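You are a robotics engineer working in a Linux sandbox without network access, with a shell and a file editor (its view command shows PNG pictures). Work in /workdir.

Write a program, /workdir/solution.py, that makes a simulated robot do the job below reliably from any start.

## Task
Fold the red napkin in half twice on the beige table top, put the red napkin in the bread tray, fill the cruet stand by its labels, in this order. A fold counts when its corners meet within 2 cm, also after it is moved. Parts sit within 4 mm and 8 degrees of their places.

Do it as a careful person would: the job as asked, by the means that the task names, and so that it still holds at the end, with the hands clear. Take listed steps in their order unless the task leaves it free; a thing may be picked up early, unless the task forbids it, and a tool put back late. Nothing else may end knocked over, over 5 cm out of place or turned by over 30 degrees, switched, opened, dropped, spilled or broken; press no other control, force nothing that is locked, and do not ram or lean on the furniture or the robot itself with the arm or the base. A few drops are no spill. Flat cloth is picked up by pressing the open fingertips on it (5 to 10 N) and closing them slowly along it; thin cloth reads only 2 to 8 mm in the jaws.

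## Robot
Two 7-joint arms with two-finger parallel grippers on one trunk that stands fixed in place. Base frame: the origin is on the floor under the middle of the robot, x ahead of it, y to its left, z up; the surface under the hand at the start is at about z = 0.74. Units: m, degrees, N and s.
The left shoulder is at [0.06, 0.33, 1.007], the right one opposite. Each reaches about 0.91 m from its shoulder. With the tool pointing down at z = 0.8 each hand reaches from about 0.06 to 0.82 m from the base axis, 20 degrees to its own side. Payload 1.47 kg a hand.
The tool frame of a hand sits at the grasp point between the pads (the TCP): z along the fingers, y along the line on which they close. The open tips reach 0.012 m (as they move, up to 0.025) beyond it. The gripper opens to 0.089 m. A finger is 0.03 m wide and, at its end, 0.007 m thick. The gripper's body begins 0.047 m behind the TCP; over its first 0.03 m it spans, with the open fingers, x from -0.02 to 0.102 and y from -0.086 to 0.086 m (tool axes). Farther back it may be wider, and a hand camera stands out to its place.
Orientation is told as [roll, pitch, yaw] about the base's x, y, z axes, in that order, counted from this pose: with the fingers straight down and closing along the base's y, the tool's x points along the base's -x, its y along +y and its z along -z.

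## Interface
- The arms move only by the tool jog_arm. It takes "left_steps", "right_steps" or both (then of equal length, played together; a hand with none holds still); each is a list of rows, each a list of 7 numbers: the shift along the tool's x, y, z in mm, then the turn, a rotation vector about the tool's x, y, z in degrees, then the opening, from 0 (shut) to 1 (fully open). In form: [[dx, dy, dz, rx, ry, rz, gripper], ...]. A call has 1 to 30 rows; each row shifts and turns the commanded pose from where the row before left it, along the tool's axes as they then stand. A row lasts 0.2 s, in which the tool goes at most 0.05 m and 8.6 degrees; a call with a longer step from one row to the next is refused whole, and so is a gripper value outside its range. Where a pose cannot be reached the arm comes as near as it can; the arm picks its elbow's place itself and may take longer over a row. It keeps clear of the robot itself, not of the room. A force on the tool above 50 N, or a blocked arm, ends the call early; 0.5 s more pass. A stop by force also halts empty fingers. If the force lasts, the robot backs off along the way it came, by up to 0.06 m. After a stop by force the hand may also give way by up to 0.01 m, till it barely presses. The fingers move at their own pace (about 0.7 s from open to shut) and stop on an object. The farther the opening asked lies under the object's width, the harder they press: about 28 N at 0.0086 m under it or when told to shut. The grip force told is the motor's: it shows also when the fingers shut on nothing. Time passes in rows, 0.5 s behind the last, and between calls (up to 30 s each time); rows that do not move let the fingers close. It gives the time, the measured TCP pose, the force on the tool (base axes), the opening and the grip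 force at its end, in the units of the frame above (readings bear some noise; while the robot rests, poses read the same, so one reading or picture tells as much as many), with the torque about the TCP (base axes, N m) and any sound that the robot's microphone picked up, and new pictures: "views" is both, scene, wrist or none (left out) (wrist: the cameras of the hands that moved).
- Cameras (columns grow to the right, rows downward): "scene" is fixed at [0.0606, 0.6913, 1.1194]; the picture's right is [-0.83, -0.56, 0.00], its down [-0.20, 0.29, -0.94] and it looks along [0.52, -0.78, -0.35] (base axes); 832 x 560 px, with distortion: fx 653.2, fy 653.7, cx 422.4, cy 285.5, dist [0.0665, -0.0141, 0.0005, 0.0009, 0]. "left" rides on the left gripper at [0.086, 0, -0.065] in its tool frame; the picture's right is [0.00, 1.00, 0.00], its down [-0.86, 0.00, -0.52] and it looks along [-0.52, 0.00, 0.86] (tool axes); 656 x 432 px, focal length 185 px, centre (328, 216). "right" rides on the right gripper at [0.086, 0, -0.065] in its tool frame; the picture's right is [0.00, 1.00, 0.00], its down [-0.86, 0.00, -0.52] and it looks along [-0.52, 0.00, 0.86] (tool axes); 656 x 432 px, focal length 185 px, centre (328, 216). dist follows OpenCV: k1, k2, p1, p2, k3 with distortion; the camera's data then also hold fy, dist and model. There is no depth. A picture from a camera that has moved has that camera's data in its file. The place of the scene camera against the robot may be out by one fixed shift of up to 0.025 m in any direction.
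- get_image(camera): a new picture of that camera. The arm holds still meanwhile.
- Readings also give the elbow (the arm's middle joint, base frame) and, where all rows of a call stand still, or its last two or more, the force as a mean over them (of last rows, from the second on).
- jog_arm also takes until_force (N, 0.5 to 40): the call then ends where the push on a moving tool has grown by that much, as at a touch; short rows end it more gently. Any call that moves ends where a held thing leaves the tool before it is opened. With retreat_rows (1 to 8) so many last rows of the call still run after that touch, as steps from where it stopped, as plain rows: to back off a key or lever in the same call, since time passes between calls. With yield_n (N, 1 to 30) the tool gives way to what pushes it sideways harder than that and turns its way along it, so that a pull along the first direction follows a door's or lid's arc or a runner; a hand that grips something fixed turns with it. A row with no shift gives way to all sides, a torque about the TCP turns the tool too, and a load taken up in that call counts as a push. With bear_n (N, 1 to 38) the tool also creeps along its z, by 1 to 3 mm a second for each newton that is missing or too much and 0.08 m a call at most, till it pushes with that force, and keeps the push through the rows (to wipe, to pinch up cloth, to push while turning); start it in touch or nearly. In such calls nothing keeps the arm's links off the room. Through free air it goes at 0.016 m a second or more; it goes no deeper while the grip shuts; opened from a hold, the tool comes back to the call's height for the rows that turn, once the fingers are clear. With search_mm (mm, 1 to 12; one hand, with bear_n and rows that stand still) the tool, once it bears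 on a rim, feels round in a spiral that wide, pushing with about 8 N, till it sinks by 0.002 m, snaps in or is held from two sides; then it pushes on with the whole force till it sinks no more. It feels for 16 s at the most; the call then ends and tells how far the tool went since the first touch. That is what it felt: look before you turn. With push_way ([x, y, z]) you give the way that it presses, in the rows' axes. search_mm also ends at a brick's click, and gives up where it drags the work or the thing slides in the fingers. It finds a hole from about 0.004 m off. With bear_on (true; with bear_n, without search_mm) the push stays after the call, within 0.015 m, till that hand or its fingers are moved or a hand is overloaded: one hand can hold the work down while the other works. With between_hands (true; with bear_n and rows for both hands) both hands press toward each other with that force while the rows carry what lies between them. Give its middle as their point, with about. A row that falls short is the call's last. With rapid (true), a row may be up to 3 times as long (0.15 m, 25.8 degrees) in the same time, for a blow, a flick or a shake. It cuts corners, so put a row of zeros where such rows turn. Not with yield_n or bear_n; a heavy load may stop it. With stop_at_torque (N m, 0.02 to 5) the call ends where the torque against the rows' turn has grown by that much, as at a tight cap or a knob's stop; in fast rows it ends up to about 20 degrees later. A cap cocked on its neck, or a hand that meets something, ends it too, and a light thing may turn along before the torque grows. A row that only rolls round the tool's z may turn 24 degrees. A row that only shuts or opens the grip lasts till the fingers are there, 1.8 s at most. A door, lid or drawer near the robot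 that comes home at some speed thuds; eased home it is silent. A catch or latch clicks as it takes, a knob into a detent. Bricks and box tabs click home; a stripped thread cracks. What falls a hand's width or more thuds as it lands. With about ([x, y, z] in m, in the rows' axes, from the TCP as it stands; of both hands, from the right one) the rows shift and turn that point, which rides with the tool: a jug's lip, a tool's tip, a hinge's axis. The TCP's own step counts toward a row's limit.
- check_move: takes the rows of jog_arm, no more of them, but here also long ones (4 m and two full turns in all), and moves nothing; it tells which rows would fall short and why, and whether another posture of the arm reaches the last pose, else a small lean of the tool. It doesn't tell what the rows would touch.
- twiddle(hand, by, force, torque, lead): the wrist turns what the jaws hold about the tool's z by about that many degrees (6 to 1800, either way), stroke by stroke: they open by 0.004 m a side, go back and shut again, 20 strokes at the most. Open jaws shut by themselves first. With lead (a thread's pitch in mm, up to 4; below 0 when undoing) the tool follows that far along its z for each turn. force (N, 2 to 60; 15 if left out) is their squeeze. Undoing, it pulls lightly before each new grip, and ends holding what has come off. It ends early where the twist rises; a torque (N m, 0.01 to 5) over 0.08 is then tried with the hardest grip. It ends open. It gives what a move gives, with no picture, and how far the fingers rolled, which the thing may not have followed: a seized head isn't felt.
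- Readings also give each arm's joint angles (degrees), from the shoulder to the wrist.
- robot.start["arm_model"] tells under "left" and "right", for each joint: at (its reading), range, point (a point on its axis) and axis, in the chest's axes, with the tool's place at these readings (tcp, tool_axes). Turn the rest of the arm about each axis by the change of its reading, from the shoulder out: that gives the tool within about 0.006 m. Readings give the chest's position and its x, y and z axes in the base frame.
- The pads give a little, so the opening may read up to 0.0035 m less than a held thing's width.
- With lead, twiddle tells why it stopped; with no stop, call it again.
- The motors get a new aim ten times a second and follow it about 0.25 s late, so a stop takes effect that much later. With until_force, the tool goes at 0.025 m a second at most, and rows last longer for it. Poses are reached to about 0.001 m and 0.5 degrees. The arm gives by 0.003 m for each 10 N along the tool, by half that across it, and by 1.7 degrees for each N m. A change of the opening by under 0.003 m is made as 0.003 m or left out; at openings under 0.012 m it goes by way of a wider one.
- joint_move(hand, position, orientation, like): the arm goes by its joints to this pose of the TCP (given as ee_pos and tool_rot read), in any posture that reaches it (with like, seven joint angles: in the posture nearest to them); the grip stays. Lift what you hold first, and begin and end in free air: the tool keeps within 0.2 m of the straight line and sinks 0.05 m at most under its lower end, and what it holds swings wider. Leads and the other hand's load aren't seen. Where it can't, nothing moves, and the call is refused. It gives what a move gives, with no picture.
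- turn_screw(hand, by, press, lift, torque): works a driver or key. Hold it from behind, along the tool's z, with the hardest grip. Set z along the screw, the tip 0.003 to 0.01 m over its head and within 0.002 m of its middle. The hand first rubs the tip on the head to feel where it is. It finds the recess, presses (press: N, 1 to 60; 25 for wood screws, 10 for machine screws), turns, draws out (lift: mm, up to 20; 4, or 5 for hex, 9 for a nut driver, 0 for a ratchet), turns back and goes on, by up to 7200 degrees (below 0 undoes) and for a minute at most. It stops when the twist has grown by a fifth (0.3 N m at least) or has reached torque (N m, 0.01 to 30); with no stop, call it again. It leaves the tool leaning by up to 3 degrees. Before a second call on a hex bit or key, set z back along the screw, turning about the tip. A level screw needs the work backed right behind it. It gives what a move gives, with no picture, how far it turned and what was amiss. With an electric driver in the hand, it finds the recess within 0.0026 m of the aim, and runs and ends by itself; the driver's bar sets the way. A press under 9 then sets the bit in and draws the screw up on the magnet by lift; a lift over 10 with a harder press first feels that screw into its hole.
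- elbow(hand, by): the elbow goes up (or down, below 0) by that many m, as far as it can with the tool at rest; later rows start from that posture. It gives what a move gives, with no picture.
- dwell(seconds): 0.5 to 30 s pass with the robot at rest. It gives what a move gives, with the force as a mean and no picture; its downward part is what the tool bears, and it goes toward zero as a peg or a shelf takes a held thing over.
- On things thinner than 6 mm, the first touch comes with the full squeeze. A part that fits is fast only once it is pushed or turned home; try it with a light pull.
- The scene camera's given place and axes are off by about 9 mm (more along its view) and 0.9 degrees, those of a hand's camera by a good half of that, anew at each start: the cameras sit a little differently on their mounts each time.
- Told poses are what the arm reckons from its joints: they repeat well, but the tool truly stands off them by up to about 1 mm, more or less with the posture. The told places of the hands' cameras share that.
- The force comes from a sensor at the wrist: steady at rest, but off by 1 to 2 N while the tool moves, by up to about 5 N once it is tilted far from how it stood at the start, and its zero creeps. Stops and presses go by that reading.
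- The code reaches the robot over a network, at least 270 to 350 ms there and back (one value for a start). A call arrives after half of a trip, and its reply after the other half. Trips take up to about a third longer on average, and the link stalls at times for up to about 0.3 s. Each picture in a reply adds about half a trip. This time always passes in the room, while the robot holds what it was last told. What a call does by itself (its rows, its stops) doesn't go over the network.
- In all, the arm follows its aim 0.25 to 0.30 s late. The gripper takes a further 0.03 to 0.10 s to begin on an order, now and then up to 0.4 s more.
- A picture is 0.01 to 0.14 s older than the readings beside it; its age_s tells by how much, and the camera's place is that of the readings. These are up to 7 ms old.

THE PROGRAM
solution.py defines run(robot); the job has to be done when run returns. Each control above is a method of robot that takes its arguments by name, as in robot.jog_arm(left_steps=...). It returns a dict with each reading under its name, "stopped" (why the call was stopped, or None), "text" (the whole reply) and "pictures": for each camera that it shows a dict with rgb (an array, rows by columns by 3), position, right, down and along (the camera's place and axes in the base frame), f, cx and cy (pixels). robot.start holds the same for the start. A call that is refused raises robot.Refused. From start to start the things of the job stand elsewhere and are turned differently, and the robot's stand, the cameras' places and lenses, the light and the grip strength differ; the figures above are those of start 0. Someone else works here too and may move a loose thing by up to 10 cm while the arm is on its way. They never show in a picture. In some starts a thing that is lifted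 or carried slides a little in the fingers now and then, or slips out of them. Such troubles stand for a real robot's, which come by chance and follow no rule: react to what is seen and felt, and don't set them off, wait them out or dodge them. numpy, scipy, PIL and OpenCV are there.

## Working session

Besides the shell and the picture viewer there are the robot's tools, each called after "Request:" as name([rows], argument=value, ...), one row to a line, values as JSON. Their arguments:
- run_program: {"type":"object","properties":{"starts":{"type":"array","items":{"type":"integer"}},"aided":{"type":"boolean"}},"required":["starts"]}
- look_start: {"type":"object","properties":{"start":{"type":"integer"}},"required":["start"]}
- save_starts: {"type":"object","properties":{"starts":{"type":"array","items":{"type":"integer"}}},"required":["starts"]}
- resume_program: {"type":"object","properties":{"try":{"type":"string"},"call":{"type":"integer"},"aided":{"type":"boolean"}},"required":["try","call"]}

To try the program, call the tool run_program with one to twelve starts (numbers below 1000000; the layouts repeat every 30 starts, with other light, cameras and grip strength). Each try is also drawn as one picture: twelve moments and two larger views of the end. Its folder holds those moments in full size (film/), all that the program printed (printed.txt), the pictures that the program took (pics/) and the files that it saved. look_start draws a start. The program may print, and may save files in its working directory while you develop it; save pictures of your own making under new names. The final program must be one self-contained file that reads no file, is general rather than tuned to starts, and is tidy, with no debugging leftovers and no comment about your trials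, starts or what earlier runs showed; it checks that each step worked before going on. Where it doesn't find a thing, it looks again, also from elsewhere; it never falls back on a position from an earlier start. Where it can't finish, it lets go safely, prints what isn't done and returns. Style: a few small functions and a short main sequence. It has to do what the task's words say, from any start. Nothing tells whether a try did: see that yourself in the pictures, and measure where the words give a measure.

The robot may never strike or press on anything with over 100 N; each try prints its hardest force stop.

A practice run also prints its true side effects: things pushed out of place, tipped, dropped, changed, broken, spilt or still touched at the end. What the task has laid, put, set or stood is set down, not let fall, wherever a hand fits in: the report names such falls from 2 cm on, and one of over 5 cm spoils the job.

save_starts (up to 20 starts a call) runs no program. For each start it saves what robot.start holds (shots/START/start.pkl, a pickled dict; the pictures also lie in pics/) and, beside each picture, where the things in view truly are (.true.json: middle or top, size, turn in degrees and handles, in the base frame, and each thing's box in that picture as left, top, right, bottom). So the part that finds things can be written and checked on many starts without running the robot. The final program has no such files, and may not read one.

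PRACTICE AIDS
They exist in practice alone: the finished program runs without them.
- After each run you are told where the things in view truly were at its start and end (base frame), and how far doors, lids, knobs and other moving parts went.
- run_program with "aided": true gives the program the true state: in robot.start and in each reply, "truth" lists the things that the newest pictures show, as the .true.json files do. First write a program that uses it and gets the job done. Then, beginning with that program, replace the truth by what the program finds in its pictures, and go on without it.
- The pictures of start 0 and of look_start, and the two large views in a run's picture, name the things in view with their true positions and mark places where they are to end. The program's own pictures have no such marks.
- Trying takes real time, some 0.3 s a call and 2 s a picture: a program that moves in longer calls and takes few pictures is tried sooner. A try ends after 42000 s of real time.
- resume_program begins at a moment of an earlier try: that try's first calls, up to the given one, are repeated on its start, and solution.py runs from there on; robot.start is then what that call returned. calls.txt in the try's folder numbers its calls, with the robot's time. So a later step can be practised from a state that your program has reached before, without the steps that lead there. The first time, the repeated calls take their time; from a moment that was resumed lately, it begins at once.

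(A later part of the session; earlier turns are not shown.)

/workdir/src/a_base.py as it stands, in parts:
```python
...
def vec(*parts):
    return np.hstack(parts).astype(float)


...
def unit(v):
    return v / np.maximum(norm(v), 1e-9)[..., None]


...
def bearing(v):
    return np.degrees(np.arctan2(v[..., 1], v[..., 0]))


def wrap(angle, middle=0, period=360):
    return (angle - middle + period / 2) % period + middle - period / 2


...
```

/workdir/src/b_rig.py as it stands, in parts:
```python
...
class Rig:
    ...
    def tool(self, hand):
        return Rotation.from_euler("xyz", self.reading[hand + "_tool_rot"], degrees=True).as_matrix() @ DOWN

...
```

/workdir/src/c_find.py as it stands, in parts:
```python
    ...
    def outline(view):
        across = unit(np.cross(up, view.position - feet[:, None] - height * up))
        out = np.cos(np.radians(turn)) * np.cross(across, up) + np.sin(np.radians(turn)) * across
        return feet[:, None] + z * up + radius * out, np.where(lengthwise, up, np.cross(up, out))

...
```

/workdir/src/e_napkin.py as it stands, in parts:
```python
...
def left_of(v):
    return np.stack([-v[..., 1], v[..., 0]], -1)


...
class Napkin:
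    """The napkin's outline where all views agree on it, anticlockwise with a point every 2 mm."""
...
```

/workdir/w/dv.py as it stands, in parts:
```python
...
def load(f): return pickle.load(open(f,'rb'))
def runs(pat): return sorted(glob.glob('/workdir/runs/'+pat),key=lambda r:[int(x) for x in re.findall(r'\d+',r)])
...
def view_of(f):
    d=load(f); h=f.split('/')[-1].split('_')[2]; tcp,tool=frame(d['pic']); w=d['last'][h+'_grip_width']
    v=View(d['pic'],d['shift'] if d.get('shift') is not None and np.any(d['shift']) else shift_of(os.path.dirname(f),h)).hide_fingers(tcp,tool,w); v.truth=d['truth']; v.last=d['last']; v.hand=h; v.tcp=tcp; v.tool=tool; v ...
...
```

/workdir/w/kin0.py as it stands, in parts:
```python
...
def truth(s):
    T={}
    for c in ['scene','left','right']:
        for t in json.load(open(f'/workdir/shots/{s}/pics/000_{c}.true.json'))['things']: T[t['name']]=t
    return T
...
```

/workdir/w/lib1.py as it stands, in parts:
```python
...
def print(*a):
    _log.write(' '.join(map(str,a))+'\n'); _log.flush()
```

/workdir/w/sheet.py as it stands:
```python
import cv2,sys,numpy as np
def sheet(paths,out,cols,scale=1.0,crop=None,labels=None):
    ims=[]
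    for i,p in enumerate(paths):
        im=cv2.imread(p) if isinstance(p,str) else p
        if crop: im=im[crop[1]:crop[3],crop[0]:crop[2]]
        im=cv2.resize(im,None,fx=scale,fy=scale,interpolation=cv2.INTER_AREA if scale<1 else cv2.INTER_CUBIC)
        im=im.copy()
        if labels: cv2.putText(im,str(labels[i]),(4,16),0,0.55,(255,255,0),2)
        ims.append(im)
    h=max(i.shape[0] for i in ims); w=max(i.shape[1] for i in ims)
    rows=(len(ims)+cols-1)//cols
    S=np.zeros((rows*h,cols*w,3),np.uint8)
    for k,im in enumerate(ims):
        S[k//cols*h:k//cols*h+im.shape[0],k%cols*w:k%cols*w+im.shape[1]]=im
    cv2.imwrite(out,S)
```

```bash
cd /workdir; grep -n "def " w/f_cloth_mid.py; sed -n '/^def lay/,/^def hem_spots/p;/^def line_holds/,$p' w/f_cloth_mid.py; cat w/x1.py; cat w/r2.py w/sum.py w/n2.py
```

```text
10:def in_reach(arm, pose, level=False):
20:def hold_poses(rig, holds, place, z, line, level=False):
25:def hand_spin(arm, at, axis, turn, goal):
33:def room_to_pinch(scene, pose):
40:def hands_apart(poses):
45:def pinch(rig, poses, opening=PINCH_WIDTH, force=7, least=0.0006):
62:def let_go(rig, hands, opening=PINCH_WIDTH):
66:def carry(rig, holds, stops):
72:def lay(rig, holds, lines, end, side, length, floor=0.0, clear=0.025):
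91:def hem_spots(napkin, first, last, way):
99:def lifting_pairs(napkin, free_side):
124:def plan_pinches(rig, scene, choices):
143:def shake_out(rig, scene, pairs, turn_over):
168:def line_holds(rig, ends, inset, turn=0, leans=(0, 0)):
177:def widened(holds, by):
181:def diagonals(corners):
185:def side_lengths(corners):
189:def pull_square(rig, corners, extra):
200:def spread(rig, scene):
221:def first_fold(rig, scene, napkin, free_side):
232:def second_fold(rig, scene, napkin, crease_side):
247:def put_in_tray(rig, scene, end, line):
def lay(rig, holds, lines, end, side, length, floor=0.0, clear=0.025):
    """Lift cloth that will hang by this length, turn it from one line to the other, and lay it down as far as end.

    The hands move to the right of the line, or with side -1 to its left.
    """
    way, touch = side * heading(lines[1] - 90), TABLE_Z + 0.002 + floor + length
    start, here = end - (length - 0.01) * way, np.mean([rig.pose(hand)[:2] for hand in holds], 0)
    over, line = start - (0.03 if floor < 0.004 else 0) * way, lines[1]
    stops = [(here + share * (over - here), touch + clear - 0.1 * (1 - share) * (length > 0.2),
              lines[0] + share * (line - lines[0]), 3) for share in (0.2, 0.6, 1)]
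    carry(rig, holds, stops + [(over, touch + clear, line, 3)])
    peek(rig, 'hang', 'scene')
    low = PINCH_Z + 0.002 + floor
    carry(rig, holds, [(start + 0.02 * way, touch - 0.012, line, 3),
                       (end - 0.02 * way, low + 0.012, line, round(length / 0.025)), (end, low, line, 2)])
    peek(rig, 'laid', *holds)
    let_go(rig, holds, PINCH_WIDTH if floor < 0.004 else 0.026)


def hem_spots(napkin, first, last, way):
def line_holds(rig, ends, inset, turn=0, leans=(0, 0)):
    """Middle, bearing and holds for pinching along the line between two ends, each hand inset from its end."""
    left, right = sorted(ends, key=lambda end: -end @ (0.2, 1))
    line, holds = wrap(bearing(left - right), 90), {}
    for (hand, arm), end, lean in zip(rig.arms.items(), (left, right), leans):
        holds[hand] = (arm.sign * (norm(left - right) / 2 - inset), hand_spin(arm, end, line, turn, end) - line, lean)
    return (left + right) / 2, line, holds


def widened(holds, by):
    return {hand: (offset + by / 2 * np.sign(offset), spin, lean) for hand, (offset, spin, lean) in holds.items()}


def diagonals(corners):
    return norm(corners[:2] - corners[2:])


def side_lengths(corners):
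    return norm(np.roll(corners, -1, 0) - corners)


def pull_square(rig, corners, extra):
    """Stretch the shorter diagonal of a napkin that lies askew."""
    middle, line, holds = line_holds(rig, corners[diagonals(corners).argmin()::2], 0.035)
    if pinch(rig, hold_poses(rig, holds, middle, PINCH_Z, line, level=True)):
        pull = np.ptp(diagonals(corners)) / 2
        for by, z in ((pull + extra, PINCH_Z + 0.015), (pull, PINCH_Z + 0.002)):
            carry(rig, widened(holds, by), [(middle, z, line, 3)])
            peek(rig, 'pull'); nap()
        let_go(rig, holds)


def spread(rig, scene):
    """Work the napkin open until it lies flat and square; returns it and the side of the edge that hung free."""
    chance, free_side, best, nearly, pulls = np.random.default_rng(0), 0, 0, 0, 0
    for k in range(ROUNDS):
        rig.robot.tag = f'look{k}'
        napkin = look_at_napkin(rig, scene.table + SPREAD_AT)
        corners = napkin.corners()
        log('ROUND', k, 'call', rig.robot.calls, 'area', round(napkin.area, 3), side_lengths(corners), diagonals(corners)); nap()
        if napkin.area > 0.93 and np.abs(side_lengths(corners) - SIDE + 0.004).max() < 0.015:
            if np.ptp(diagonals(corners)) < 0.012 or pulls > 1:
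                return napkin, free_side or 1
            pull_square(rig, corners, 0.012 + 0.006 * pulls)
            pulls += 1
            continue
        doubt, best = 0.08 * (napkin.area < best + 0.03 and napkin.area < 0.8), max(best, napkin.area)
        pairs = sorted(lifting_pairs(napkin, free_side), key=lambda pair: doubt * chance.normal() - pair[0])
        nearly += napkin.area > 0.88
        free_side = shake_out(rig, scene, pairs, napkin.area > 0.88 and nearly % 3 == 0) or free_side
    raise Failed("the napkin does not lie flat")


def first_fold(rig, scene, napkin, free_side):
    """Lift the flat napkin by both ends of its middle line and lay it down doubled, the free edge underneath."""
    corners = napkin.corners()
    across = unit(unit(corners[2] - corners[0]) + unit(corners[3] - corners[1]))
    ends = napkin.crossings(corners.mean(0) + 0.0035 * free_side * left_of(across), across)
    middle, line, holds = line_holds(rig, ends, 0.016, FOLD_LINE - bearing(across))
    if pinch(rig, hold_poses(rig, holds, middle, PINCH_Z, line, level=True)):
        end = scene.table + FOLD_AT + 0.08 * free_side * heading(FOLD_LINE - 90)
        lay(rig, widened(holds, 0.004), (line, FOLD_LINE), end, free_side, SIDE / 2)


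def second_fold(rig, scene, napkin, crease_side):
    """Lift both layers of the doubled napkin by its middle line and lay it down doubled again; returns the holds."""
    corners = napkin.corners()
    along = unit(corners[1] + corners[2] - corners[0] - corners[3])
    ends = napkin.crossings(corners.mean(0) + 0.005 * along, left_of(along))
    middle, line, holds = line_holds(rig, ends, 0.019, leans=(0, 10) if crease_side > 0 else (-10, 0))
    least = (0.0027, 0.0006) if crease_side > 0 else (0.0006, 0.0027)
    for opening in OPENINGS:
        if pinch(rig, hold_poses(rig, holds, middle, PINCH_Z + LAYER, line, level=True), opening, 10, least):
            end = scene.table + FOLD_AT - 0.07 * heading(line - 90)
            lay(rig, widened(holds, 0.003), (line, line), end, -1, SIDE / 2, LAYER)
            return end, line
    return None


def put_in_tray(rig, scene, end, line):
    """Lift the folded napkin by the middle of its crease and lay it in the tray."""
    rig.rest("right")
    holds, goal = {"left": (0, -180, 0)}, 180 + scene.tray[2]
    if pinch(rig, hold_poses(rig, holds, end + CREASE * heading(line - 90), PINCH_Z + 3 * LAYER, line, level=True), TRAY_OPEN, 10):
        lay(rig, holds, (line, goal), scene.tray[:2] - 0.065 * heading(goal - 90), -1, SIDE / 2, 0.008, 0.05)
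NM=dict(salt='salt cellar',pepper='pepper pot',oil='oil cruet',vinegar='vinegar cruet',herbs='herb shaker')
def tpos(n): return vec(TRUTH[NM[n]]['centre'][:2])
def tinfo(n): t=TRUTH[NM[n]]; return t['centre'],t['tilt'],t['foot_top_z']
SURVEY={'left':[(-.12,.13,1.02,90,0,15),(.0,-.03,1.0,90,0,15),(-.08,.18,1.02,0,15,0)],'right':[(-.12,-.15,1.02,-90,0,-15),(.0,-.04,1.0,-90,0,-15),(-.08,-.18,1.02,0,15,0)]}
def carry(rig,sc,n,tg,in_stand):
    spy=rig.robot
    src=vec(tpos(n),TABLE_Z); m,h,tilt=best_hand(rig,sc,n,src,tg,in_stand); arm=rig.arms[h]
    rig.rest([x for x in HANDS if x!=h][0])
    for k in range(3):
        src=vec(tpos(n),TABLE_Z); sc.cruets[n]=src[:2]
        m1,pose,q=best_hold(arm,src,tilt,WIDE,sc.obstacles(n),rig.joints(h)); log(n,h,tilt,'merit',round(m,3),round(m1,3),'q',q.round())
        if rig.swing_to(h,q): return False
        say(rig,h,'over'); spy.tag=n+'-over'; rig.look(h)
        if norm(tpos(n)-src[:2])<.003: break
        log('MOVED',src,tpos(n))
    rig.move({h:dict(to=vec(pose[:2],TABLE_Z+CRUETS[n]+.045,pose[3:]),opening=WIDE)}); spy.tag=n+'-low'; rig.look(h)
    if norm(tpos(n)-src[:2])>.003: log('MOVED LATE',src,tpos(n)); rig.move({h:dict(z=CARRY_Z)}); return False
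    if rig.move({h:dict(to=pose)},until_force=4): say(rig,h,'touch'); rig.move({h:dict(z=CARRY_Z)}); return False
    rig.move({h:dict(opening=0)}); say(rig,h,'grip'); spy.tag=n+'-grip'; rig.look(h); log(tinfo(n))
    st=rig.move({h:dict(z=CARRY_Z)},step=.025); spy.tag=n+'-held'; rig.look(h); say(rig,h,'held'); log(tinfo(n))
    if st or rig.width(h)<.02: log('LOST'); rig.move({h:dict(opening=OPEN)}); return False
    m2,pose,q=best_hold(arm,tg,tilt,LOOSE,sc.obstacles(n,'stand'),rig.joints(h)); log('place merit',round(m2,3),'q',q.round())
    st=rig.swing_to(h,q); spy.tag=n+'-above'; rig.look(h); log(tinfo(n))
    if st or rig.width(h)<.02: log('LOST'); rig.move({h:dict(opening=OPEN)}); return False
    st=rig.move({h:dict(to=pose+(0,0,.04,0,0,0))},step=.025); spy.tag=n+'-hover'; rig.look(h); say(rig,h,'hover'); log(tinfo(n),tg)
    pose[:2]+=rig.pose(h)[:2]-tpos(n)-(pose[:2]-tg[:2])+(heading(START*77+len(n)*50)*[0,.002,.003,.004][START%4] if in_stand else 0)
    rig.move({h:dict(to=pose+(0,0,.033,0,0,0))})
    rig.move({h:dict(to=pose-(0,0,.008,0,0,0))},until_force=3,step=.003); say(rig,h,'down'); log('dz',round(rig.pose(h)[2]-pose[2],4))
    if rig.pose(h)[2]-pose[2]>.01:
        rig.move({h:dict(rows=3)},bear_n=6,search_mm=6,push_way=(rig.tool(h).T@(0,0,-1)).tolist()); say(rig,h,'search'); log(rig.reading['text'][:300]); log('dz',round(rig.pose(h)[2]-pose[2],4))
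    rig.move({h:dict(opening=LOOSE)}); rig.move({h:[dict(z=CARRY_Z),dict(opening=OPEN)]},step=.025); spy.tag=n+'-done'; rig.look(h); log('END',n,tinfo(n),'err',(tpos(n)-tg[:2]).round(4))
    sc.cruets[n]=tpos(n); return True
def run(robot):
    rig=devrig(robot); spy=rig.robot
    try:
        rig.travel('left',vec(.40,.22,1.1,-90,0,0)); say(rig,'left'); spy.tag='first'; rig.look('left')
        T=vec(TRUTH['beige table top']['top'][:2]); F=furniture(T)
        rig.rest('right'); say(rig,'right','rest'); spy.tag='survey'
        for h in HANDS:
            for p in SURVEY[h]: rig.travel(h,vec(p)+vec(T,0,0,0,0),F); rig.look(h); say(rig,h,'survey')
            rig.rest(h)
        tr=TRUTH['bread tray']; st=vec(TRUTH['cruet stand']['centre'][:2])
        sc=Scene(T,vec(st,0),vec(tr['centre'][:2],tr['yaw']),{n:tpos(n) for n in NM})
        for i,n in enumerate(CRUETS):
            for k in range(2):
                st=vec(TRUTH['cruet stand']['centre'][:2]); tg=vec(st+(.009,.1-.05*i),TABLE_Z+PLATE)
                if TRUTH[NM[n]]['tilt']>10: break
                if best_hand(rig,sc,n,vec(tpos(n),TABLE_Z),tg,True)[0]<-.02: log('NO PLAN',n); break
                if carry(rig,sc,n,tg,True): break
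        for h in HANDS: rig.rest(h)
    except Exception: log(traceback.format_exc())
import re,glob,sys,numpy as np
num=lambda s:[float(x) for x in re.findall(r'-?\d+\.?\d*(?:e-?\d+)?',s)]
for run in sorted(glob.glob('/workdir/runs/'+sys.argv[1])):
    print(run.split('/')[-1]); tg=None; P={}
    for l in open(run+'/log.txt'):
        m=re.search(r' (\w+) (left|right) \[([^\]]*)\]',l)
        if m: P[m[2]]=np.array(num(m[3]))
        if l.startswith('targets'):
            tg=np.array(num(l[:l.index('span')])).reshape(2,2); u=(tg[0]-tg[1])/np.linalg.norm(tg[0]-tg[1]); print('  span',l.split('span')[1].strip()); first=True
        elif 'NAP' in l and tg is not None:
            c=np.array(num(l[l.index('[['):l.index(']]')])).reshape(4,3); tag=l.split()[1]; tag='end' if tag[0]=='[' else tag
            if first:
                w=np.array([u[1],-u[0]]); hi=c[:,2]>np.median(c[:,2]); w*=np.sign((tg.mean(0)-c[hi,:2].mean(0))@w); first=False; own=np.linalg.norm(c[:,None,:2]-tg,axis=2).argmin(1); 
                if np.linalg.norm(tg[0]-tg[1])<.22: own[:]=np.linalg.norm(c[~hi,:2].mean(0)-tg,axis=1).argmin()
            print('   %-5s'%tag,'  '.join('%s%s(%4.0f %4.0f z%2.0f)'%('H' if hi[i] else 'f','LR'[own[i]],1e3*(c[i,:2]-tg[own[i]])@w,1e3*(c[i,:2]-tg[own[i]])@u*(1-2*own[i]),1e3*(c[i,2]-.74)) for i in np.lexsort((hi,own))))
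            if tag=='end': tg=None
import sys,re,glob
for run in sorted(glob.glob('/workdir/runs/'+sys.argv[1]),key=lambda r:[int(x) for x in re.findall(r'\d+',r)]):
    out=[];w=[]
    for l in open(run+'/log.txt'):
        if l.startswith('ROUND'):
            p=l.split(); out.append(f"\n R{p[1]} #{p[3]} a{p[5]}")
        elif l.startswith('pair'): p=l.split(); out.append(('H' if p[1]=='True' else 'T')+('flip' if p[2]=='True' else ''))
        elif ' pinched ' in l and 'NAP' not in l: out.append('w%.0f'%(1e4*float(l.split()[-1])))
        elif 'NAP' in l and 'mm' in l:
            m=[int(x) for x in re.findall(r'\d+',l.split('mm')[1])]; tag=l.split()[1]; tag='' if tag.startswith('[') else tag
            if tag in ('pinched',): continue
            if m[0]>250 and tag in ('','pull'): out.append(f'{tag}[{m[0]} {m[3]} d{m[4]}/{m[5]}]')
            elif m[1]<70 and m[2]>200: out.append(f'{tag}[{m[0]} {m[1]}]')
            elif m[5]<140: out.append(f'{tag}<{m[0]} {m[1]} {m[5]}>')
        elif 'STOP' in l and 'as much as was asked' not in l: out.append('STOP:'+l.split('STOP')[1][10:80].strip())
        elif l.startswith(('SHORT','REFUSED','Failed','solution.Failed')) or 'Error' in l or 'Failed:' in l: out.append(l.strip()[:70])
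    print(run.split('/')[-1],' '.join(out).replace('\n ',' |' if len(sys.argv)>2 else '\n '))
exec(open('w/n1.py').read().split("if __name__")[0])
import sys
ims=[];lab=[];cols=int(sys.argv[2]); pat=sys.argv[3] if len(sys.argv)>3 else 'look*'; sc=float(sys.argv[4]) if len(sys.argv)>4 else .75
for run in runs(sys.argv[1]):
    s=int(run.split('start')[-1]); L=sorted(glob.glob(f'{run}/shot_*_left_{pat}.pkl')); R=sorted(glob.glob(f'{run}/shot_*_right_{pat}.pkl')); k=0
    for a,b in zip(L,R):
        V=[view_of(a),view_of(b)]; tr=V[1].truth; mid=load(f'w/state_{s}.pkl')[0]+SPREAD_AT
        try: n=Napkin(V,mid)
        except Failed: continue
        im,px=drawn(n,V,mid,np.array(tr['red napkin']['own_corners']) if 'red napkin' in tr else None)
        ims.append(im[30:470,30:470]); lab.append(f'{s} {V[1].name.split("_",1)[1].replace("right_","")} {n.area:.2f}'); k+=1
    while k%cols: ims.append(np.zeros((9,9,3),np.uint8)); lab.append(''); k+=1
sheet(ims,'w/a.jpg',cols,sc,labels=lab)
```

```bash
cd /workdir; cat w/n1.py | head -40; ls runs | tail -8; ls runs/025_start38 | head -80; python3 w/sum.py '025*' 1
```

```text
exec(open('w/dv.py').read())
def drawn(n,views,mid,K=None,res=.001):
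    ims=[plane(v,vec(mid+.25,.742),(0,-res,0),(-res,0,0),int(.5/res),int(.5/res)) for v in views]
    im=np.mean(ims,0).astype(np.uint8); px=lambda p:tuple(int(a) for a in ((mid+.25-p[:2])/res)[::-1])
    cv2.polylines(im,[np.array([px(p) for p in n.outline])],True,(255,0,0),1)
    for t in n.tips():
        cv2.circle(im,px(n.at(t)),4,(0,255,0),-1); cv2.putText(im,f'{n.angles(12)[t]:.0f}/{n.angles(4)[t]:.0f}',px(n.at(t)),0,.45,(0,0,0),1)
    if K is not None:
        for i,k in enumerate(K): cv2.putText(im,str(i),px(k),0,.5,(255,255,0),2)
    return im,px
if __name__=='__main__':
  ims=[];lab=[]
  for run in runs('007*'):
    S=views(run,'*survey'); tr=S[-1].truth; T=vec(tr['beige table top']['top'][:2]); mid=T+SPREAD_AT
    V=[S[0],S[2],S[4]]; t0=time.time(); n=Napkin(V,mid); P=np.c_[n.outline,np.full(len(n.outline),.742)]
    c=n.outline.mean(0); print(run[9:],round(time.time()-t0,2),round(n.area,2),[(round(float(np.median(v.sample(redness(v),np.c_[c+.5*(n.outline-c),P[:,2]]))),2),round(float(np.median(v.sample(redness(v),np.c_[c+1.5*(n.outline-c),P[:,2]]))),2)) for v in V], np.sign(np.sum(left_of(n.outline-c)*np.roll(n.outline-c,-1,0))))
    ims.append(drawn(n,V,mid,np.array(tr['red napkin']['own_corners']))[0][60:440,60:440]); lab.append(run[9:])
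  sheet(ims,'w/a.jpg',4,1,labels=lab)
023_start79
024_start79
025_start135
025_start38
025_start45
025_start79
025_start8
025_start98
calls.txt
film
film.png
log.txt
pics
printed.txt
shot_002_left_cal.pkl
shot_005_left_cal.pkl
shot_007_right_cal.pkl
shot_009_left_look0.pkl
shot_010_right_look0.pkl
shot_017_scene_hang.pkl
shot_019_left_laid.pkl
shot_020_right_laid.pkl
shot_023_left_look1.pkl
shot_024_right_look1.pkl
shot_029_scene_hang.pkl
shot_031_left_laid.pkl
shot_032_right_laid.pkl
shot_036_left_look2.pkl
shot_037_right_look2.pkl
shot_042_scene_hang.pkl
shot_044_left_half.pkl
shot_045_right_half.pkl
shot_047_left_laid.pkl
shot_048_right_laid.pkl
shot_052_left_lookF1.pkl
shot_053_right_lookF1.pkl
shot_054_scene_lookF1.pkl
shot_058_left_pinched.pkl
shot_059_right_pinched.pkl
shot_061_scene_hang.pkl
shot_063_left_half.pkl
shot_064_right_half.pkl
shot_066_left_laid.pkl
shot_067_right_laid.pkl
shot_071_left_lookF2.pkl
shot_072_right_lookF2.pkl
shot_073_scene_lookF2.pkl
shot_078_left_pinched.pkl
shot_080_scene_hang.pkl
shot_083_left_laid.pkl
shot_087_left_tray.pkl
shot_088_scene_tray.pkl
solution.py
025_start8  |R0 #10 a0.201 T w36 w28  |R1 #24 a0.373 H w24 w20  |R2 #36 a0.946 [277 320 d407/431] w20 w20 laid[29 52]  |RF1 #52 a0.485 [26 41] w84 w32 hang[21 37]  |RF2 #71 a0.269 w36 w888 hang<22 26 121> laid<18 26 92> tray<33 43 123>
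025_start38  |R0 #10 a0.213 T w29 w23  |R1 #24 a0.395 H w23 w20  |R2 #37 a0.909 [284 330 d429/452] w20 w23 laid[26 62]  |RF1 #54 a0.526 [6 45] w29 w41 hang[25 31] laid<20 27 59>  |RF2 #73 a0.261 <14 18 32> w35 w887 hang<6 15 27> laid<7 15 28> tray<6 13 33>
025_start45  |R0 #11 a0.206 T w29 w24  |R1 #25 a0.434 H w24 w61  |R2 #38 a0.928 [254 330 d392/455] H w24 w24  |R3 #51 a0.911 H w19 w19  |R4 #64 a0.991 [278 333 d399/472] H SHORT [('left', array([ 0.631,  0.361,  0.847, -1.9  , -0.09 ,  0.303] SHORT [('left', array([ 0.63 ,  0.361,  0.872, -1.9  , -0.09 ,  0.303]  |R5 #69 a0.989 [278 333 d399/472] H w19 w16  |R6 #82 a0.959 [276 335 d397/455] w24 w24 laid[27 46]  |RF1 #99 a0.482 [4 51] w35 w29 hang[24 43] laid<16 32 74>  |RF2 #118 a0.229 <14 30 62> w104 w883 laid<20 42 98> tray<19 43 98>
025_start79 STOP:right hand): the arm was blocked; the commanded pose is now the measur  |R0 #11 a0.215 T w28 w16  |R1 #25 a0.461 H w21 w28  |R2 #37 a0.89 H w23 w23  |R3 #49 a0.959 [320 325 d445/467] w21 w23 laid[26 26]  |RF1 #65 a0.514 [14 20] w23 w87  |RF2 #77 a0.509 [9 20] w28 w60 hang[15 45] half<17 68 134> laid<12 18 77>  |RF2 #96 a0.25 <17 18 80> w32 w888
025_start98  |R0 #11 a0.21 T w27 w27  |R1 #25 a0.458 H w24 w32  |R2 #38 a0.904 H w20 w24  |R3 #51 a1.001 [326 331 d458/472] w24 w24 laid[28 29]  |RF1 #68 a0.518 [8 13] w27 w108  |RF2 #87 a0.286 w20 w888  |RF3 #101 a0.285 w24 w888 REFUSED joint_move it found no way there; nothing moved
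025_start135  |R0 #10 a0.206 T w36 w20  |R1 #24 a0.366 H w20 w24 SHORT [('left', array([ 0.625,  0.319,  0.838, 90.3  ,  0.001, -0.1  ]  |R2 #36 a0.916 [262 316 d371/451] H w24 w20  |R3 #48 a0.967 [281 328 d386/463] H w20 w20  |R4 #60 a1.025 [318 331 d453/469] w24 w20 laid[22 27]  |RF1 #76 a0.523 [14 21] w28 w28 hang[14 27] laid<5 13 44>  |RF2 #95 a0.255 <3 13 28> w125 w888 laid<5 14 42> tray<2 6 26>
```

```bash
cd /workdir; cat w/dv.py; cat > w/q1.py <<'E'
exec(open('w/dv.py').read())
import sys
ims=[];lab=[]
for pat in sys.argv[3:]:
  for f in sorted(glob.glob('runs/'+pat)):
    im=pickle.load(open(f,'rb'))['pic']['rgb']; ims.append(im); lab.append(f.split('start')[1].replace('shot_','')[:-4])
sheet(ims,'w/a.jpg',int(sys.argv[1]),float(sys.argv[2]),labels=lab)
E
python3 w/q1.py 2 1 '025_start135/shot_*left_tray.pkl' '025_start38/shot_*left_tray.pkl' '025_start135/shot_*_laid.pkl' >/dev/null; ls runs/025_start135/*laid*
```

```text
import sys,glob,pickle,re,time;sys.path.insert(0,'/workdir/w')
import os
SRC=[f for f in sorted(glob.glob('/workdir/src/[a-h]_*.py'))]
exec(''.join(open(f).read() for f in SRC))
from sheet import sheet
np.set_printoptions(precision=3,suppress=True,linewidth=200)
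NM=dict(salt='salt cellar',pepper='pepper pot',oil='oil cruet',vinegar='vinegar cruet',herbs='herb shaker')
C0=np.array([.086,0,-.065]); _a=np.radians(31.1); A0=np.array([[0,1,0],[-np.cos(_a),0,-np.sin(_a)],[-np.sin(_a),0,np.cos(_a)]]).T
def load(f): return pickle.load(open(f,'rb'))
def runs(pat): return sorted(glob.glob('/workdir/runs/'+pat),key=lambda r:[int(x) for x in re.findall(r'\d+',r)])
def frame(pic):
    v=View(pic); tool=v.axes@A0.T; return v.position-tool@C0,tool
def shift_of(run,h):
    f=f'{run}/shift_{h}.npy'
    if not os.path.exists(f):
        pics=[d['pic'] for d in map(load,sorted(glob.glob(f'{run}/shot_*_{h}_*.pkl'))) if d['last'][h+'_grip_width']>.088][:6]
        np.save(f,calibrate(pics,*frame(pics[-1])))
    return np.load(f)
def view_of(f):
    d=load(f); h=f.split('/')[-1].split('_')[2]; tcp,tool=frame(d['pic']); w=d['last'][h+'_grip_width']
    v=View(d['pic'],d['shift'] if d.get('shift') is not None and np.any(d['shift']) else shift_of(os.path.dirname(f),h)).hide_fingers(tcp,tool,w); v.truth=d['truth']; v.last=d['last']; v.hand=h; v.tcp=tcp; v.tool=tool; v.name=f.split('start')[-1].replace('/shot','')[:-4]; return v
def views(run,pat): return [view_of(f) for f in sorted(glob.glob(f'{run}/shot_{pat}.pkl'))]
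def plane(v,o,u,w,nu,nw):
    """image with rows along w, cols along u"""
    P=o+np.arange(nw)[:,None,None]*vec(w)+np.arange(nu)[None,:,None]*vec(u); return v.sample(v.rgb,P)[...,::-1].clip(0,255).astype(np.uint8).copy()
runs/025_start135/shot_019_left_laid.pkl
runs/025_start135/shot_020_right_laid.pkl
runs/025_start135/shot_031_left_laid.pkl
runs/025_start135/shot_032_right_laid.pkl
runs/025_start135/shot_043_left_laid.pkl
runs/025_start135/shot_044_right_laid.pkl
runs/025_start135/shot_055_left_laid.pkl
runs/025_start135/shot_056_right_laid.pkl
runs/025_start135/shot_070_left_laid.pkl
runs/025_start135/shot_071_right_laid.pkl
runs/025_start135/shot_088_left_laid.pkl
runs/025_start135/shot_089_right_laid.pkl
runs/025_start135/shot_105_left_laid.pkl
```

```bash
cd /workdir; cat w/sheet.py; python3 w/q1.py 2 1 '025_start135/shot_*left_tray.pkl' '025_start38/shot_*left_tray.pkl' '025_start135/shot_*left_lookF?.pkl' '025_start98/shot_*_lookF1.pkl' >/dev/null
```

```text
import cv2,sys,numpy as np
def sheet(paths,out,cols,scale=1.0,crop=None,labels=None):
    ims=[]
    for i,p in enumerate(paths):
        im=cv2.imread(p) if isinstance(p,str) else p
        if crop: im=im[crop[1]:crop[3],crop[0]:crop[2]]
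        im=cv2.resize(im,None,fx=scale,fy=scale,interpolation=cv2.INTER_AREA if scale<1 else cv2.INTER_CUBIC)
        im=im.copy()
        if labels: cv2.putText(im,str(labels[i]),(4,16),0,0.55,(255,255,0),2)
        ims.append(im)
    h=max(i.shape[0] for i in ims); w=max(i.shape[1] for i in ims)
    rows=(len(ims)+cols-1)//cols
    S=np.zeros((rows*h,cols*w,3),np.uint8)
    for k,im in enumerate(ims):
        S[k//cols*h:k//cols*h+im.shape[0],k%cols*w:k%cols*w+im.shape[1]]=im
    cv2.imwrite(out,S)
```

View /workdir/w/a.jpg

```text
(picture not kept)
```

```bash
cd /workdir; cat > w/q2.py <<'E'
exec(open('w/dv.py').read())
import sys
for run in runs(sys.argv[1]):
    L=sorted(glob.glob(run+'/shot_*_left_laid.pkl'))[-1]; t=glob.glob(run+'/shot_*_left_tray.pkl')
    if not t: continue
    a=view_of(L); v=view_of(t[0]); tr=v.truth['bread tray']; c=vec(tr['centre'][:2])
    try: n=Napkin([v],c,.752)
    except Failed: continue
    (cx,cy),(w,h),ang=cv2.minAreaRect(np.float32(1000*n.outline)); m=n.outline.mean(0)
    ax=a.tool[:2,1]; way=unit(ax)*np.sign(ax@(a.tcp[:2]-m)); st=np.mean(v.truth['red napkin']['own_corners'],0)[:2]
    F=np.array([way,left_of(way)])
    print(run[-11:],'way',bearing(way).round(),'centre-hand',F@(m-a.tcp[:2]),'stack-hand',F@(st-a.tcp[:2]),'rect',round(w),round(h),'skew',wrap(ang-bearing(way),0,90).round(),'area',round(n.area,3),'z',a.tcp[2].round(3), {k:v for k,v in v.truth['red napkin'].items() if k not in('own_corners','box','name')})
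E
python3 w/q2.py '025*'; python3 w/q2.py '02[0-4]*' | cut -c1-170; grep -h -A14 "RF1\|ROUND F1" runs/018_start79/log.txt | cut -c1-200 | head -40; python3 w/r2.py '025*' | head -60
```

```text
/025_start8 way -0.0 centre-hand [-0.034 -0.015] stack-hand [-0.014  0.023] rect 179 178 skew 3.0 area 0.238 z 0.774 {'centre': [0.421, -0.216, 0.756], 'corners': [[0.353, -0.137, 0.759], [0.353, -0.292, 0.757], [0.525, -0.237, 0.752], [0.496, -0.152, 0.745]], 'top_z': 0.783, 'lies_open': 0.21}
025_start38 way 0.0 centre-hand [-0.06  -0.046] stack-hand [0.015 0.003] rect 174 158 skew -14.0 area 0.198 z 0.779 {'centre': [0.413, -0.24, 0.757], 'corners': [[0.324, -0.306, 0.78], [0.409, -0.323, 0.749], [0.486, -0.179, 0.756], [0.367, -0.148, 0.745]], 'top_z': 0.792, 'lies_open': 0.19}
025_start45 way 177.0 centre-hand [-0.05  -0.052] stack-hand [ 0.005 -0.077] rect 164 192 skew 18.0 area 0.205 z 0.774 {'centre': [0.466, -0.031, 0.76], 'corners': [[0.394, 0.027, 0.741], [0.419, -0.158, 0.746], [0.549, -0.039, 0.777], [0.502, 0.068, 0.746]], 'top_z': 0.792, 'lies_open': 0.22}
025_start79 way -169.0 centre-hand [-0.03  -0.034] stack-hand [ 0.011 -0.017] rect 202 165 skew -4.0 area 0.251 z 0.775 {'centre': [0.403, -0.227, 0.758], 'corners': [[0.32, -0.209, 0.76], [0.305, -0.314, 0.745], [0.477, -0.299, 0.75], [0.457, -0.143, 0.763]], 'top_z': 0.789, 'lies_open': 0.23}
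25_start135 way 177.0 centre-hand [-0.065 -0.045] stack-hand [0.032 0.002] rect 180 161 skew -17.0 area 0.236 z 0.775 {'centre': [0.458, -0.171, 0.755], 'corners': [[0.368, -0.214, 0.745], [0.497, -0.266, 0.759], [0.544, -0.131, 0.781], [0.411, -0.091, 0.757]], 'top_z': 0.799, 'lies_open': 0.21}
ROUND F1 call 58 area 0.511 [0.33  0.162 0.328 0.152] [[0.301, -0.033], [0.602, 0.102], [0.533, 0.249], [0.239, 0.105]]
  NAP  [[0.605, 0.111, 0.745], [0.601, 0.101, 0.748], [0.302, -0.04, 0.741], [0.314, -0.032, 0.742]] top 0.754 mm [ 11  14 316 324 331 339]
SHORT [('left', array([  0.396,   0.167,   0.783, 115.2  ,   4.215,  -8.958]), array([  0.398,   0.167,   0.788, 115.126,   4.515,  -8.928,   0.   ])), ('right', array([  0.448,   0.055,   0.781, -64.
#63 t152.1 wall1113 pinched left [  0.396   0.167   0.783 115.2     4.215  -8.958] q [-16.   1.  41. 155.  19.  18. 123.] F [-0.2, 0.1, -0.2] w 0.0037
#63 t152.1 wall1113 pinched right [  0.448   0.055   0.781 -64.9    -0.218   0.229] q [ 35.  30.  10. 110.  -7.  41. 114.] F [0.2, -0.1, 0.2] w 0.0028
  NAP pinched [[0.589, 0.11, 0.745], [0.584, 0.102, 0.747], [0.32, -0.029, 0.741], [0.328, -0.024, 0.741]] top 0.776 mm [  9  10 285 293 295 303]
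#65 t156.7 wall1191 hang left [  0.497   0.206   0.928 115.2     4.215  -8.958] q [-21.  -5.  33. 130.  14.  49. 118.] F [0.2, -1.2, -0.2] w 0.0037
#65 t156.7 wall1191 hang right [  0.55    0.091   0.929 -64.9     0.175  -0.139] q [ 35.  38.   9.  70.  -6.  72. 109.] F [-0.3, 0.5, 0.0] w 0.0028
  NAP hang [[0.561, 0.088, 0.744], [0.562, 0.086, 0.753], [0.553, 0.067, 0.754], [0.548, 0.076, 0.744]] top 0.919 mm [ 9 14 18 19 21 25]
#68 t160.9 wall1289 laid left [  0.335   0.13    0.772 114.846   4.819  -9.23 ] q [ -7.  -3.  46. 162.  31.  12. 125.] F [1.2, -0.7, 6.8] w 0.0032
#68 t160.9 wall1289 laid right [  0.389   0.015   0.774 -65.      0.363   0.169] q [ 36.  20.  10. 127.  -6.  33. 116.] F [0.9, 1.0, 4.4] w 0.0028
  NAP laid [[0.531, 0.067, 0.748], [0.527, 0.065, 0.748], [0.524, 0.046, 0.744], [0.532, 0.063, 0.742]] top 0.765 mm [ 4  7  8 19 20 22]
ROUND F2 call 73 area 0.268 [0.164 0.156 0.153 0.161] [[0.384, -0.013], [0.526, 0.069], [0.451, 0.206], [0.316, 0.134]]
  NAP  [[0.531, 0.067, 0.748], [0.526, 0.065, 0.748], [0.523, 0.046, 0.744], [0.532, 0.063, 0.742]] top 0.761 mm [ 5  7  9 19 20 23]
#78 t182.8 wall1533 pinched left [  0.361   0.07    0.782 -65.     -0.266   0.097] q [ 15.   8.  25. 144.  -7.  30. -19.] F [0.0, -0.1, -0.2] w 0.0028
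025_start135
  span 0.331 0.324
   half  fL(  -0    4 z 9)  HL(-123   -3 z76)  fR(  -5   -2 z 5)  HR(-123    4 z76)
   laid  fL(   2    6 z12)  HL( -24    1 z 4)  fR(  -1   -4 z 3)  HR( -23   -1 z 2)
   end   fL(  11    3 z10)  HL(  -9   -5 z 7)  fR(  -1   -4 z 1)  HR( -15   -4 z 2)
  span 0.157 0.158
   half  fR( -26  -10 z 0)  fR(  -2    3 z 1)  HR(-138  -22 z70)  HR(-129  -22 z59)
   laid  fR( -22   -9 z 1)  fR(   2    3 z 1)  HR( -40  -10 z 4)  HR( -27   -8 z 3)
   end   fR( -14   -8 z 1)  fR(   9    7 z 1)  HR(  -2   -6 z 4)  HR(  -1   -4 z 2)
025_start38
  span 0.329 0.327
   half  fL(   4   -1 z 1)  HL(-120   11 z74)  fR(   5   -5 z 9)  HR(-121  -15 z96)
   laid  fL(   2   -4 z 2)  HL( -25   -4 z 2)  fR(  23   -2 z10)  HR( -38   -1 z14)
   end   fL(   4   -4 z 1)  HL(   1   -7 z 5)  fR(  26   -2 z 6)  HR( -18   -1 z12)
  span 0.169 0.159
   half  fL( -10    3 z 2)  fL( -23  -23 z 5)  HL(-140  -36 z92)  HL(-134  -35 z67)
   laid  fL(   2    2 z 1)  fL( -10  -22 z 1)  HL( -53   -9 z19)  HL( -41   -8 z 3)
   end   fL(  -3    6 z 1)  fL(  -7  -21 z 1)  HL( -31   -6 z 8)  HL( -19   -8 z 2)
025_start45
  span 0.331 0.32
   half  fL(   1    0 z 1)  HL(-122    4 z76)  fR( -16  -13 z26)  HR(-131   -6 z63)
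   laid  fL(   2    1 z 1)  HL( -25    4 z 2)  fR( -17   -3 z 9)  HR( -62   -7 z 2)
   end   fL(   9    1 z 1)  HL(   5   -2 z 2)  fR( -16   -1 z 8)  HR( -66   -8 z 2)
  span 0.128 0.144
   half  fL( -79  -15 z 1)  fL( -17    1 z 1)  HL(-155  -80 z75)  HL(-166  -39 z78)
   laid  fL( -41   -8 z 1)  fL(  18   -0 z 1)  HL( -44  -40 z 4)  HL( -52    3 z 6)
   end   fL( -37   -9 z 0)  fL(  16   16 z 1)  HL( -21  -32 z11)  HL( -43    4 z 1)
025_start79
  span 0.328 0.316
   half  fL(  -6    2 z12)  HL(-123  -17 z75)  fR(   0   -3 z 2)  HR(-125   14 z76)
   laid  fL(  -5    6 z17)  HL( -24   -4 z 3)  fR(   0   -5 z 2)  HR( -25    1 z 1)
   end   fL(  22   -3 z18)  HL(   4   -6 z10)  fR(  -1   -4 z 1)  HR( -15   -1 z 3)
  span 0.153 0.151
   half  fR(  -6    8 z 1)  fR( -73  -10 z 1)  HR(-120  -20 z67)  HR(-120  -20 z50)
   laid  fR(   7    3 z 1)  fR( -69   -8 z 0)  HR( -40   -4 z 2)  HR( -52   -2 z 2)
   end   fR(  14    1 z 1)  fR( -65   -9 z 0)  HR(  -2   -4 z 6)  HR( -49   -3 z 2)
025_start8
  span 0.323 0.319
   half  fL(  -0    1 z 1)  HL( -70   13 z76)  fR(  -1    0 z 4)  HR(-124  -20 z87)
   laid  fL(   2    1 z 1)  HL( -26    7 z 1)  fR(  15   -3 z 3)  HR( -36  -10 z 6)
   end   fL(   2   -0 z 1)  HL( -23    6 z 1)  fR(  15   -2 z 3)  HR( -24  -13 z10)
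  span 0.163 0.137
   half  fL(-148  -26 z 1)  fL( -12    8 z 1)  HL(-107   13 z71)  HL(  17  -24 z 2)
   laid  fL(-127  -59 z 7)  fL( -16   13 z 1)  HL( -37  -24 z 3)  HL(  30  -17 z 1)
   end   fL(-119  -58 z 6)  fL(  -4   12 z 1)  HL( -10  -23 z13)  HL(  41  -19 z 1)
025_start98
  span 0.33 0.315
   half  fL(  -3    3 z 8)  HL(-123  -11 z75)  fR(   2   -1 z 2)  HR(-124   12 z77)
   laid  fL(   1    2 z14)  HL( -25   -6 z 2)  fR(   2   -2 z 3)  HR( -25    6 z 1)
   end   fL(  10   -8 z 2)  HL(  -3   -9 z 2)  fR(   9   -2 z 1)  HR(   3    3 z 3)
  span 0.152 0.158
   half  fR(  49  -65 z 1)  fR(  -2   -1 z 1)  fR(-170  -25 z 1)  HR(-120   24 z64)
   laid  fR(  61  -48 z 1)  fR(  -3    7 z 1)  fR(-143  -60 z 3)  HR( -41    1 z 2)
   end   fR(  73  -29 z 1)  fR(  -2   13 z 1)  fR(-130  -71 z 2)  HR( -25   -3 z 4)Traceback (most recent call last):
  File "/workdir/w/q2.py", line 4, in <module>
    L=sorted(glob.glob(run+'/shot_*_left_laid.pkl'))[-1]; t=glob.glob(run+'/shot_*_left_tray.pkl')
      ~~~~~~~~~~~~~~~~~~~~~~~~~~~~~~~~~~~~~~~~~~~~~~^^^^
IndexError: list index out of range
```

```bash
cd /workdir; for s in 8 38 45 79 98 135; do echo $s; grep -h -A1 "^ROUND [2-6]" runs/025_start$s/log.txt | grep -v "^--" | sed 's/call [0-9]* //; s/  NAP  //; s/top.*//' | paste - - ; done; python3 w/n2.py '025*' 5 'look[2-6]' .72
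```

```text
8
ROUND 2 area 0.946 [0.307 0.285 0.301 0.319] [0.01  0.024 0.012 0.004]	[[0.326, 0.268, 0.741], [0.639, 0.242, 0.741], [0.601, -0.032, 0.741], [0.324, -0.052, 0.749]] 
38
ROUND 2 area 0.909 [0.303 0.273 0.324 0.327] [0.009 0.003 0.013 0.005]	[[0.323, 0.305, 0.741], [0.649, 0.256, 0.741], [0.629, -0.027, 0.741], [0.322, -0.021, 0.752]] 
45
ROUND 2 area 0.928 [0.267 0.311 0.328 0.338] [0.032 0.001 0.004 0.001]	[[0.324, 0.407, 0.749], [0.653, 0.385, 0.742], [0.618, 0.06, 0.741], [0.37, 0.114, 0.741]] 
ROUND 3 area 0.911 [0.262 0.319 0.313 0.324] [0.005 0.011 0.001 0.012]	[[0.334, 0.4, 0.747], [0.653, 0.36, 0.742], [0.612, 0.029, 0.741], [0.397, 0.089, 0.741]] 
ROUND 4 area 0.991 [0.282 0.315 0.325 0.326] [0.026 0.012 0.004 0.002]	[[0.322, 0.397, 0.742], [0.651, 0.387, 0.741], [0.646, 0.054, 0.741], [0.372, 0.102, 0.741]] 
ROUND 5 area 0.989 [0.282 0.315 0.325 0.326] [0.025 0.013 0.004 0.003]	[[0.322, 0.397, 0.742], [0.651, 0.387, 0.741], [0.646, 0.054, 0.741], [0.372, 0.102, 0.741]] 
ROUND 6 area 0.959 [0.322 0.268 0.327 0.32 ] [0.001 0.029 0.011 0.001]	[[0.327, 0.058, 0.741], [0.317, 0.385, 0.741], [0.652, 0.376, 0.741], [0.599, 0.105, 0.741]] 
79
ROUND 2 area 0.89 [0.29  0.257 0.307 0.315] [0.012 0.021 0.003 0.009]	[[0.271, 0.259, 0.741], [0.588, 0.238, 0.741], [0.556, 0.034, 0.748], [0.282, -0.063, 0.742]] 
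ROUND 3 area 0.959 [0.311 0.316 0.316 0.326] [0.001 0.011 0.005 0.001]	[[0.28, 0.28, 0.741], [0.602, 0.269, 0.743], [0.607, -0.054, 0.741], [0.282, -0.04, 0.741]] 
98
ROUND 2 area 0.904 [0.308 0.243 0.326 0.316] [0.023 0.003 0.005 0.008]	[[0.323, 0.284, 0.741], [0.653, 0.243, 0.741], [0.627, 0.01, 0.76], [0.318, -0.043, 0.741]] 
ROUND 3 area 1.001 [0.325 0.315 0.324 0.315] [0.008 0.003 0.003 0.003]	[[0.319, 0.279, 0.741], [0.65, 0.268, 0.741], [0.648, -0.06, 0.741], [0.317, -0.047, 0.741]] 
135
ROUND 2 area 0.916 [0.295 0.31  0.31  0.276] [0.043 0.004 0.003 0.001]	[[0.329, 0.331, 0.744], [0.385, 0.075, 0.742], [0.66, 0.024, 0.741], [0.645, 0.339, 0.741]] 
ROUND 3 area 0.967 [0.302 0.296 0.326 0.315] [0.004 0.04  0.004 0.013]	[[0.332, 0.062, 0.741], [0.609, 0.115, 0.741], [0.657, 0.392, 0.741], [0.329, 0.381, 0.741]] 
ROUND 4 area 1.025 [0.325 0.324 0.315 0.322] [0.002 0.002 0.011 0.004]	[[0.655, 0.044, 0.741], [0.65, 0.372, 0.741], [0.332, 0.384, 0.741], [0.328, 0.053, 0.741]] 
```

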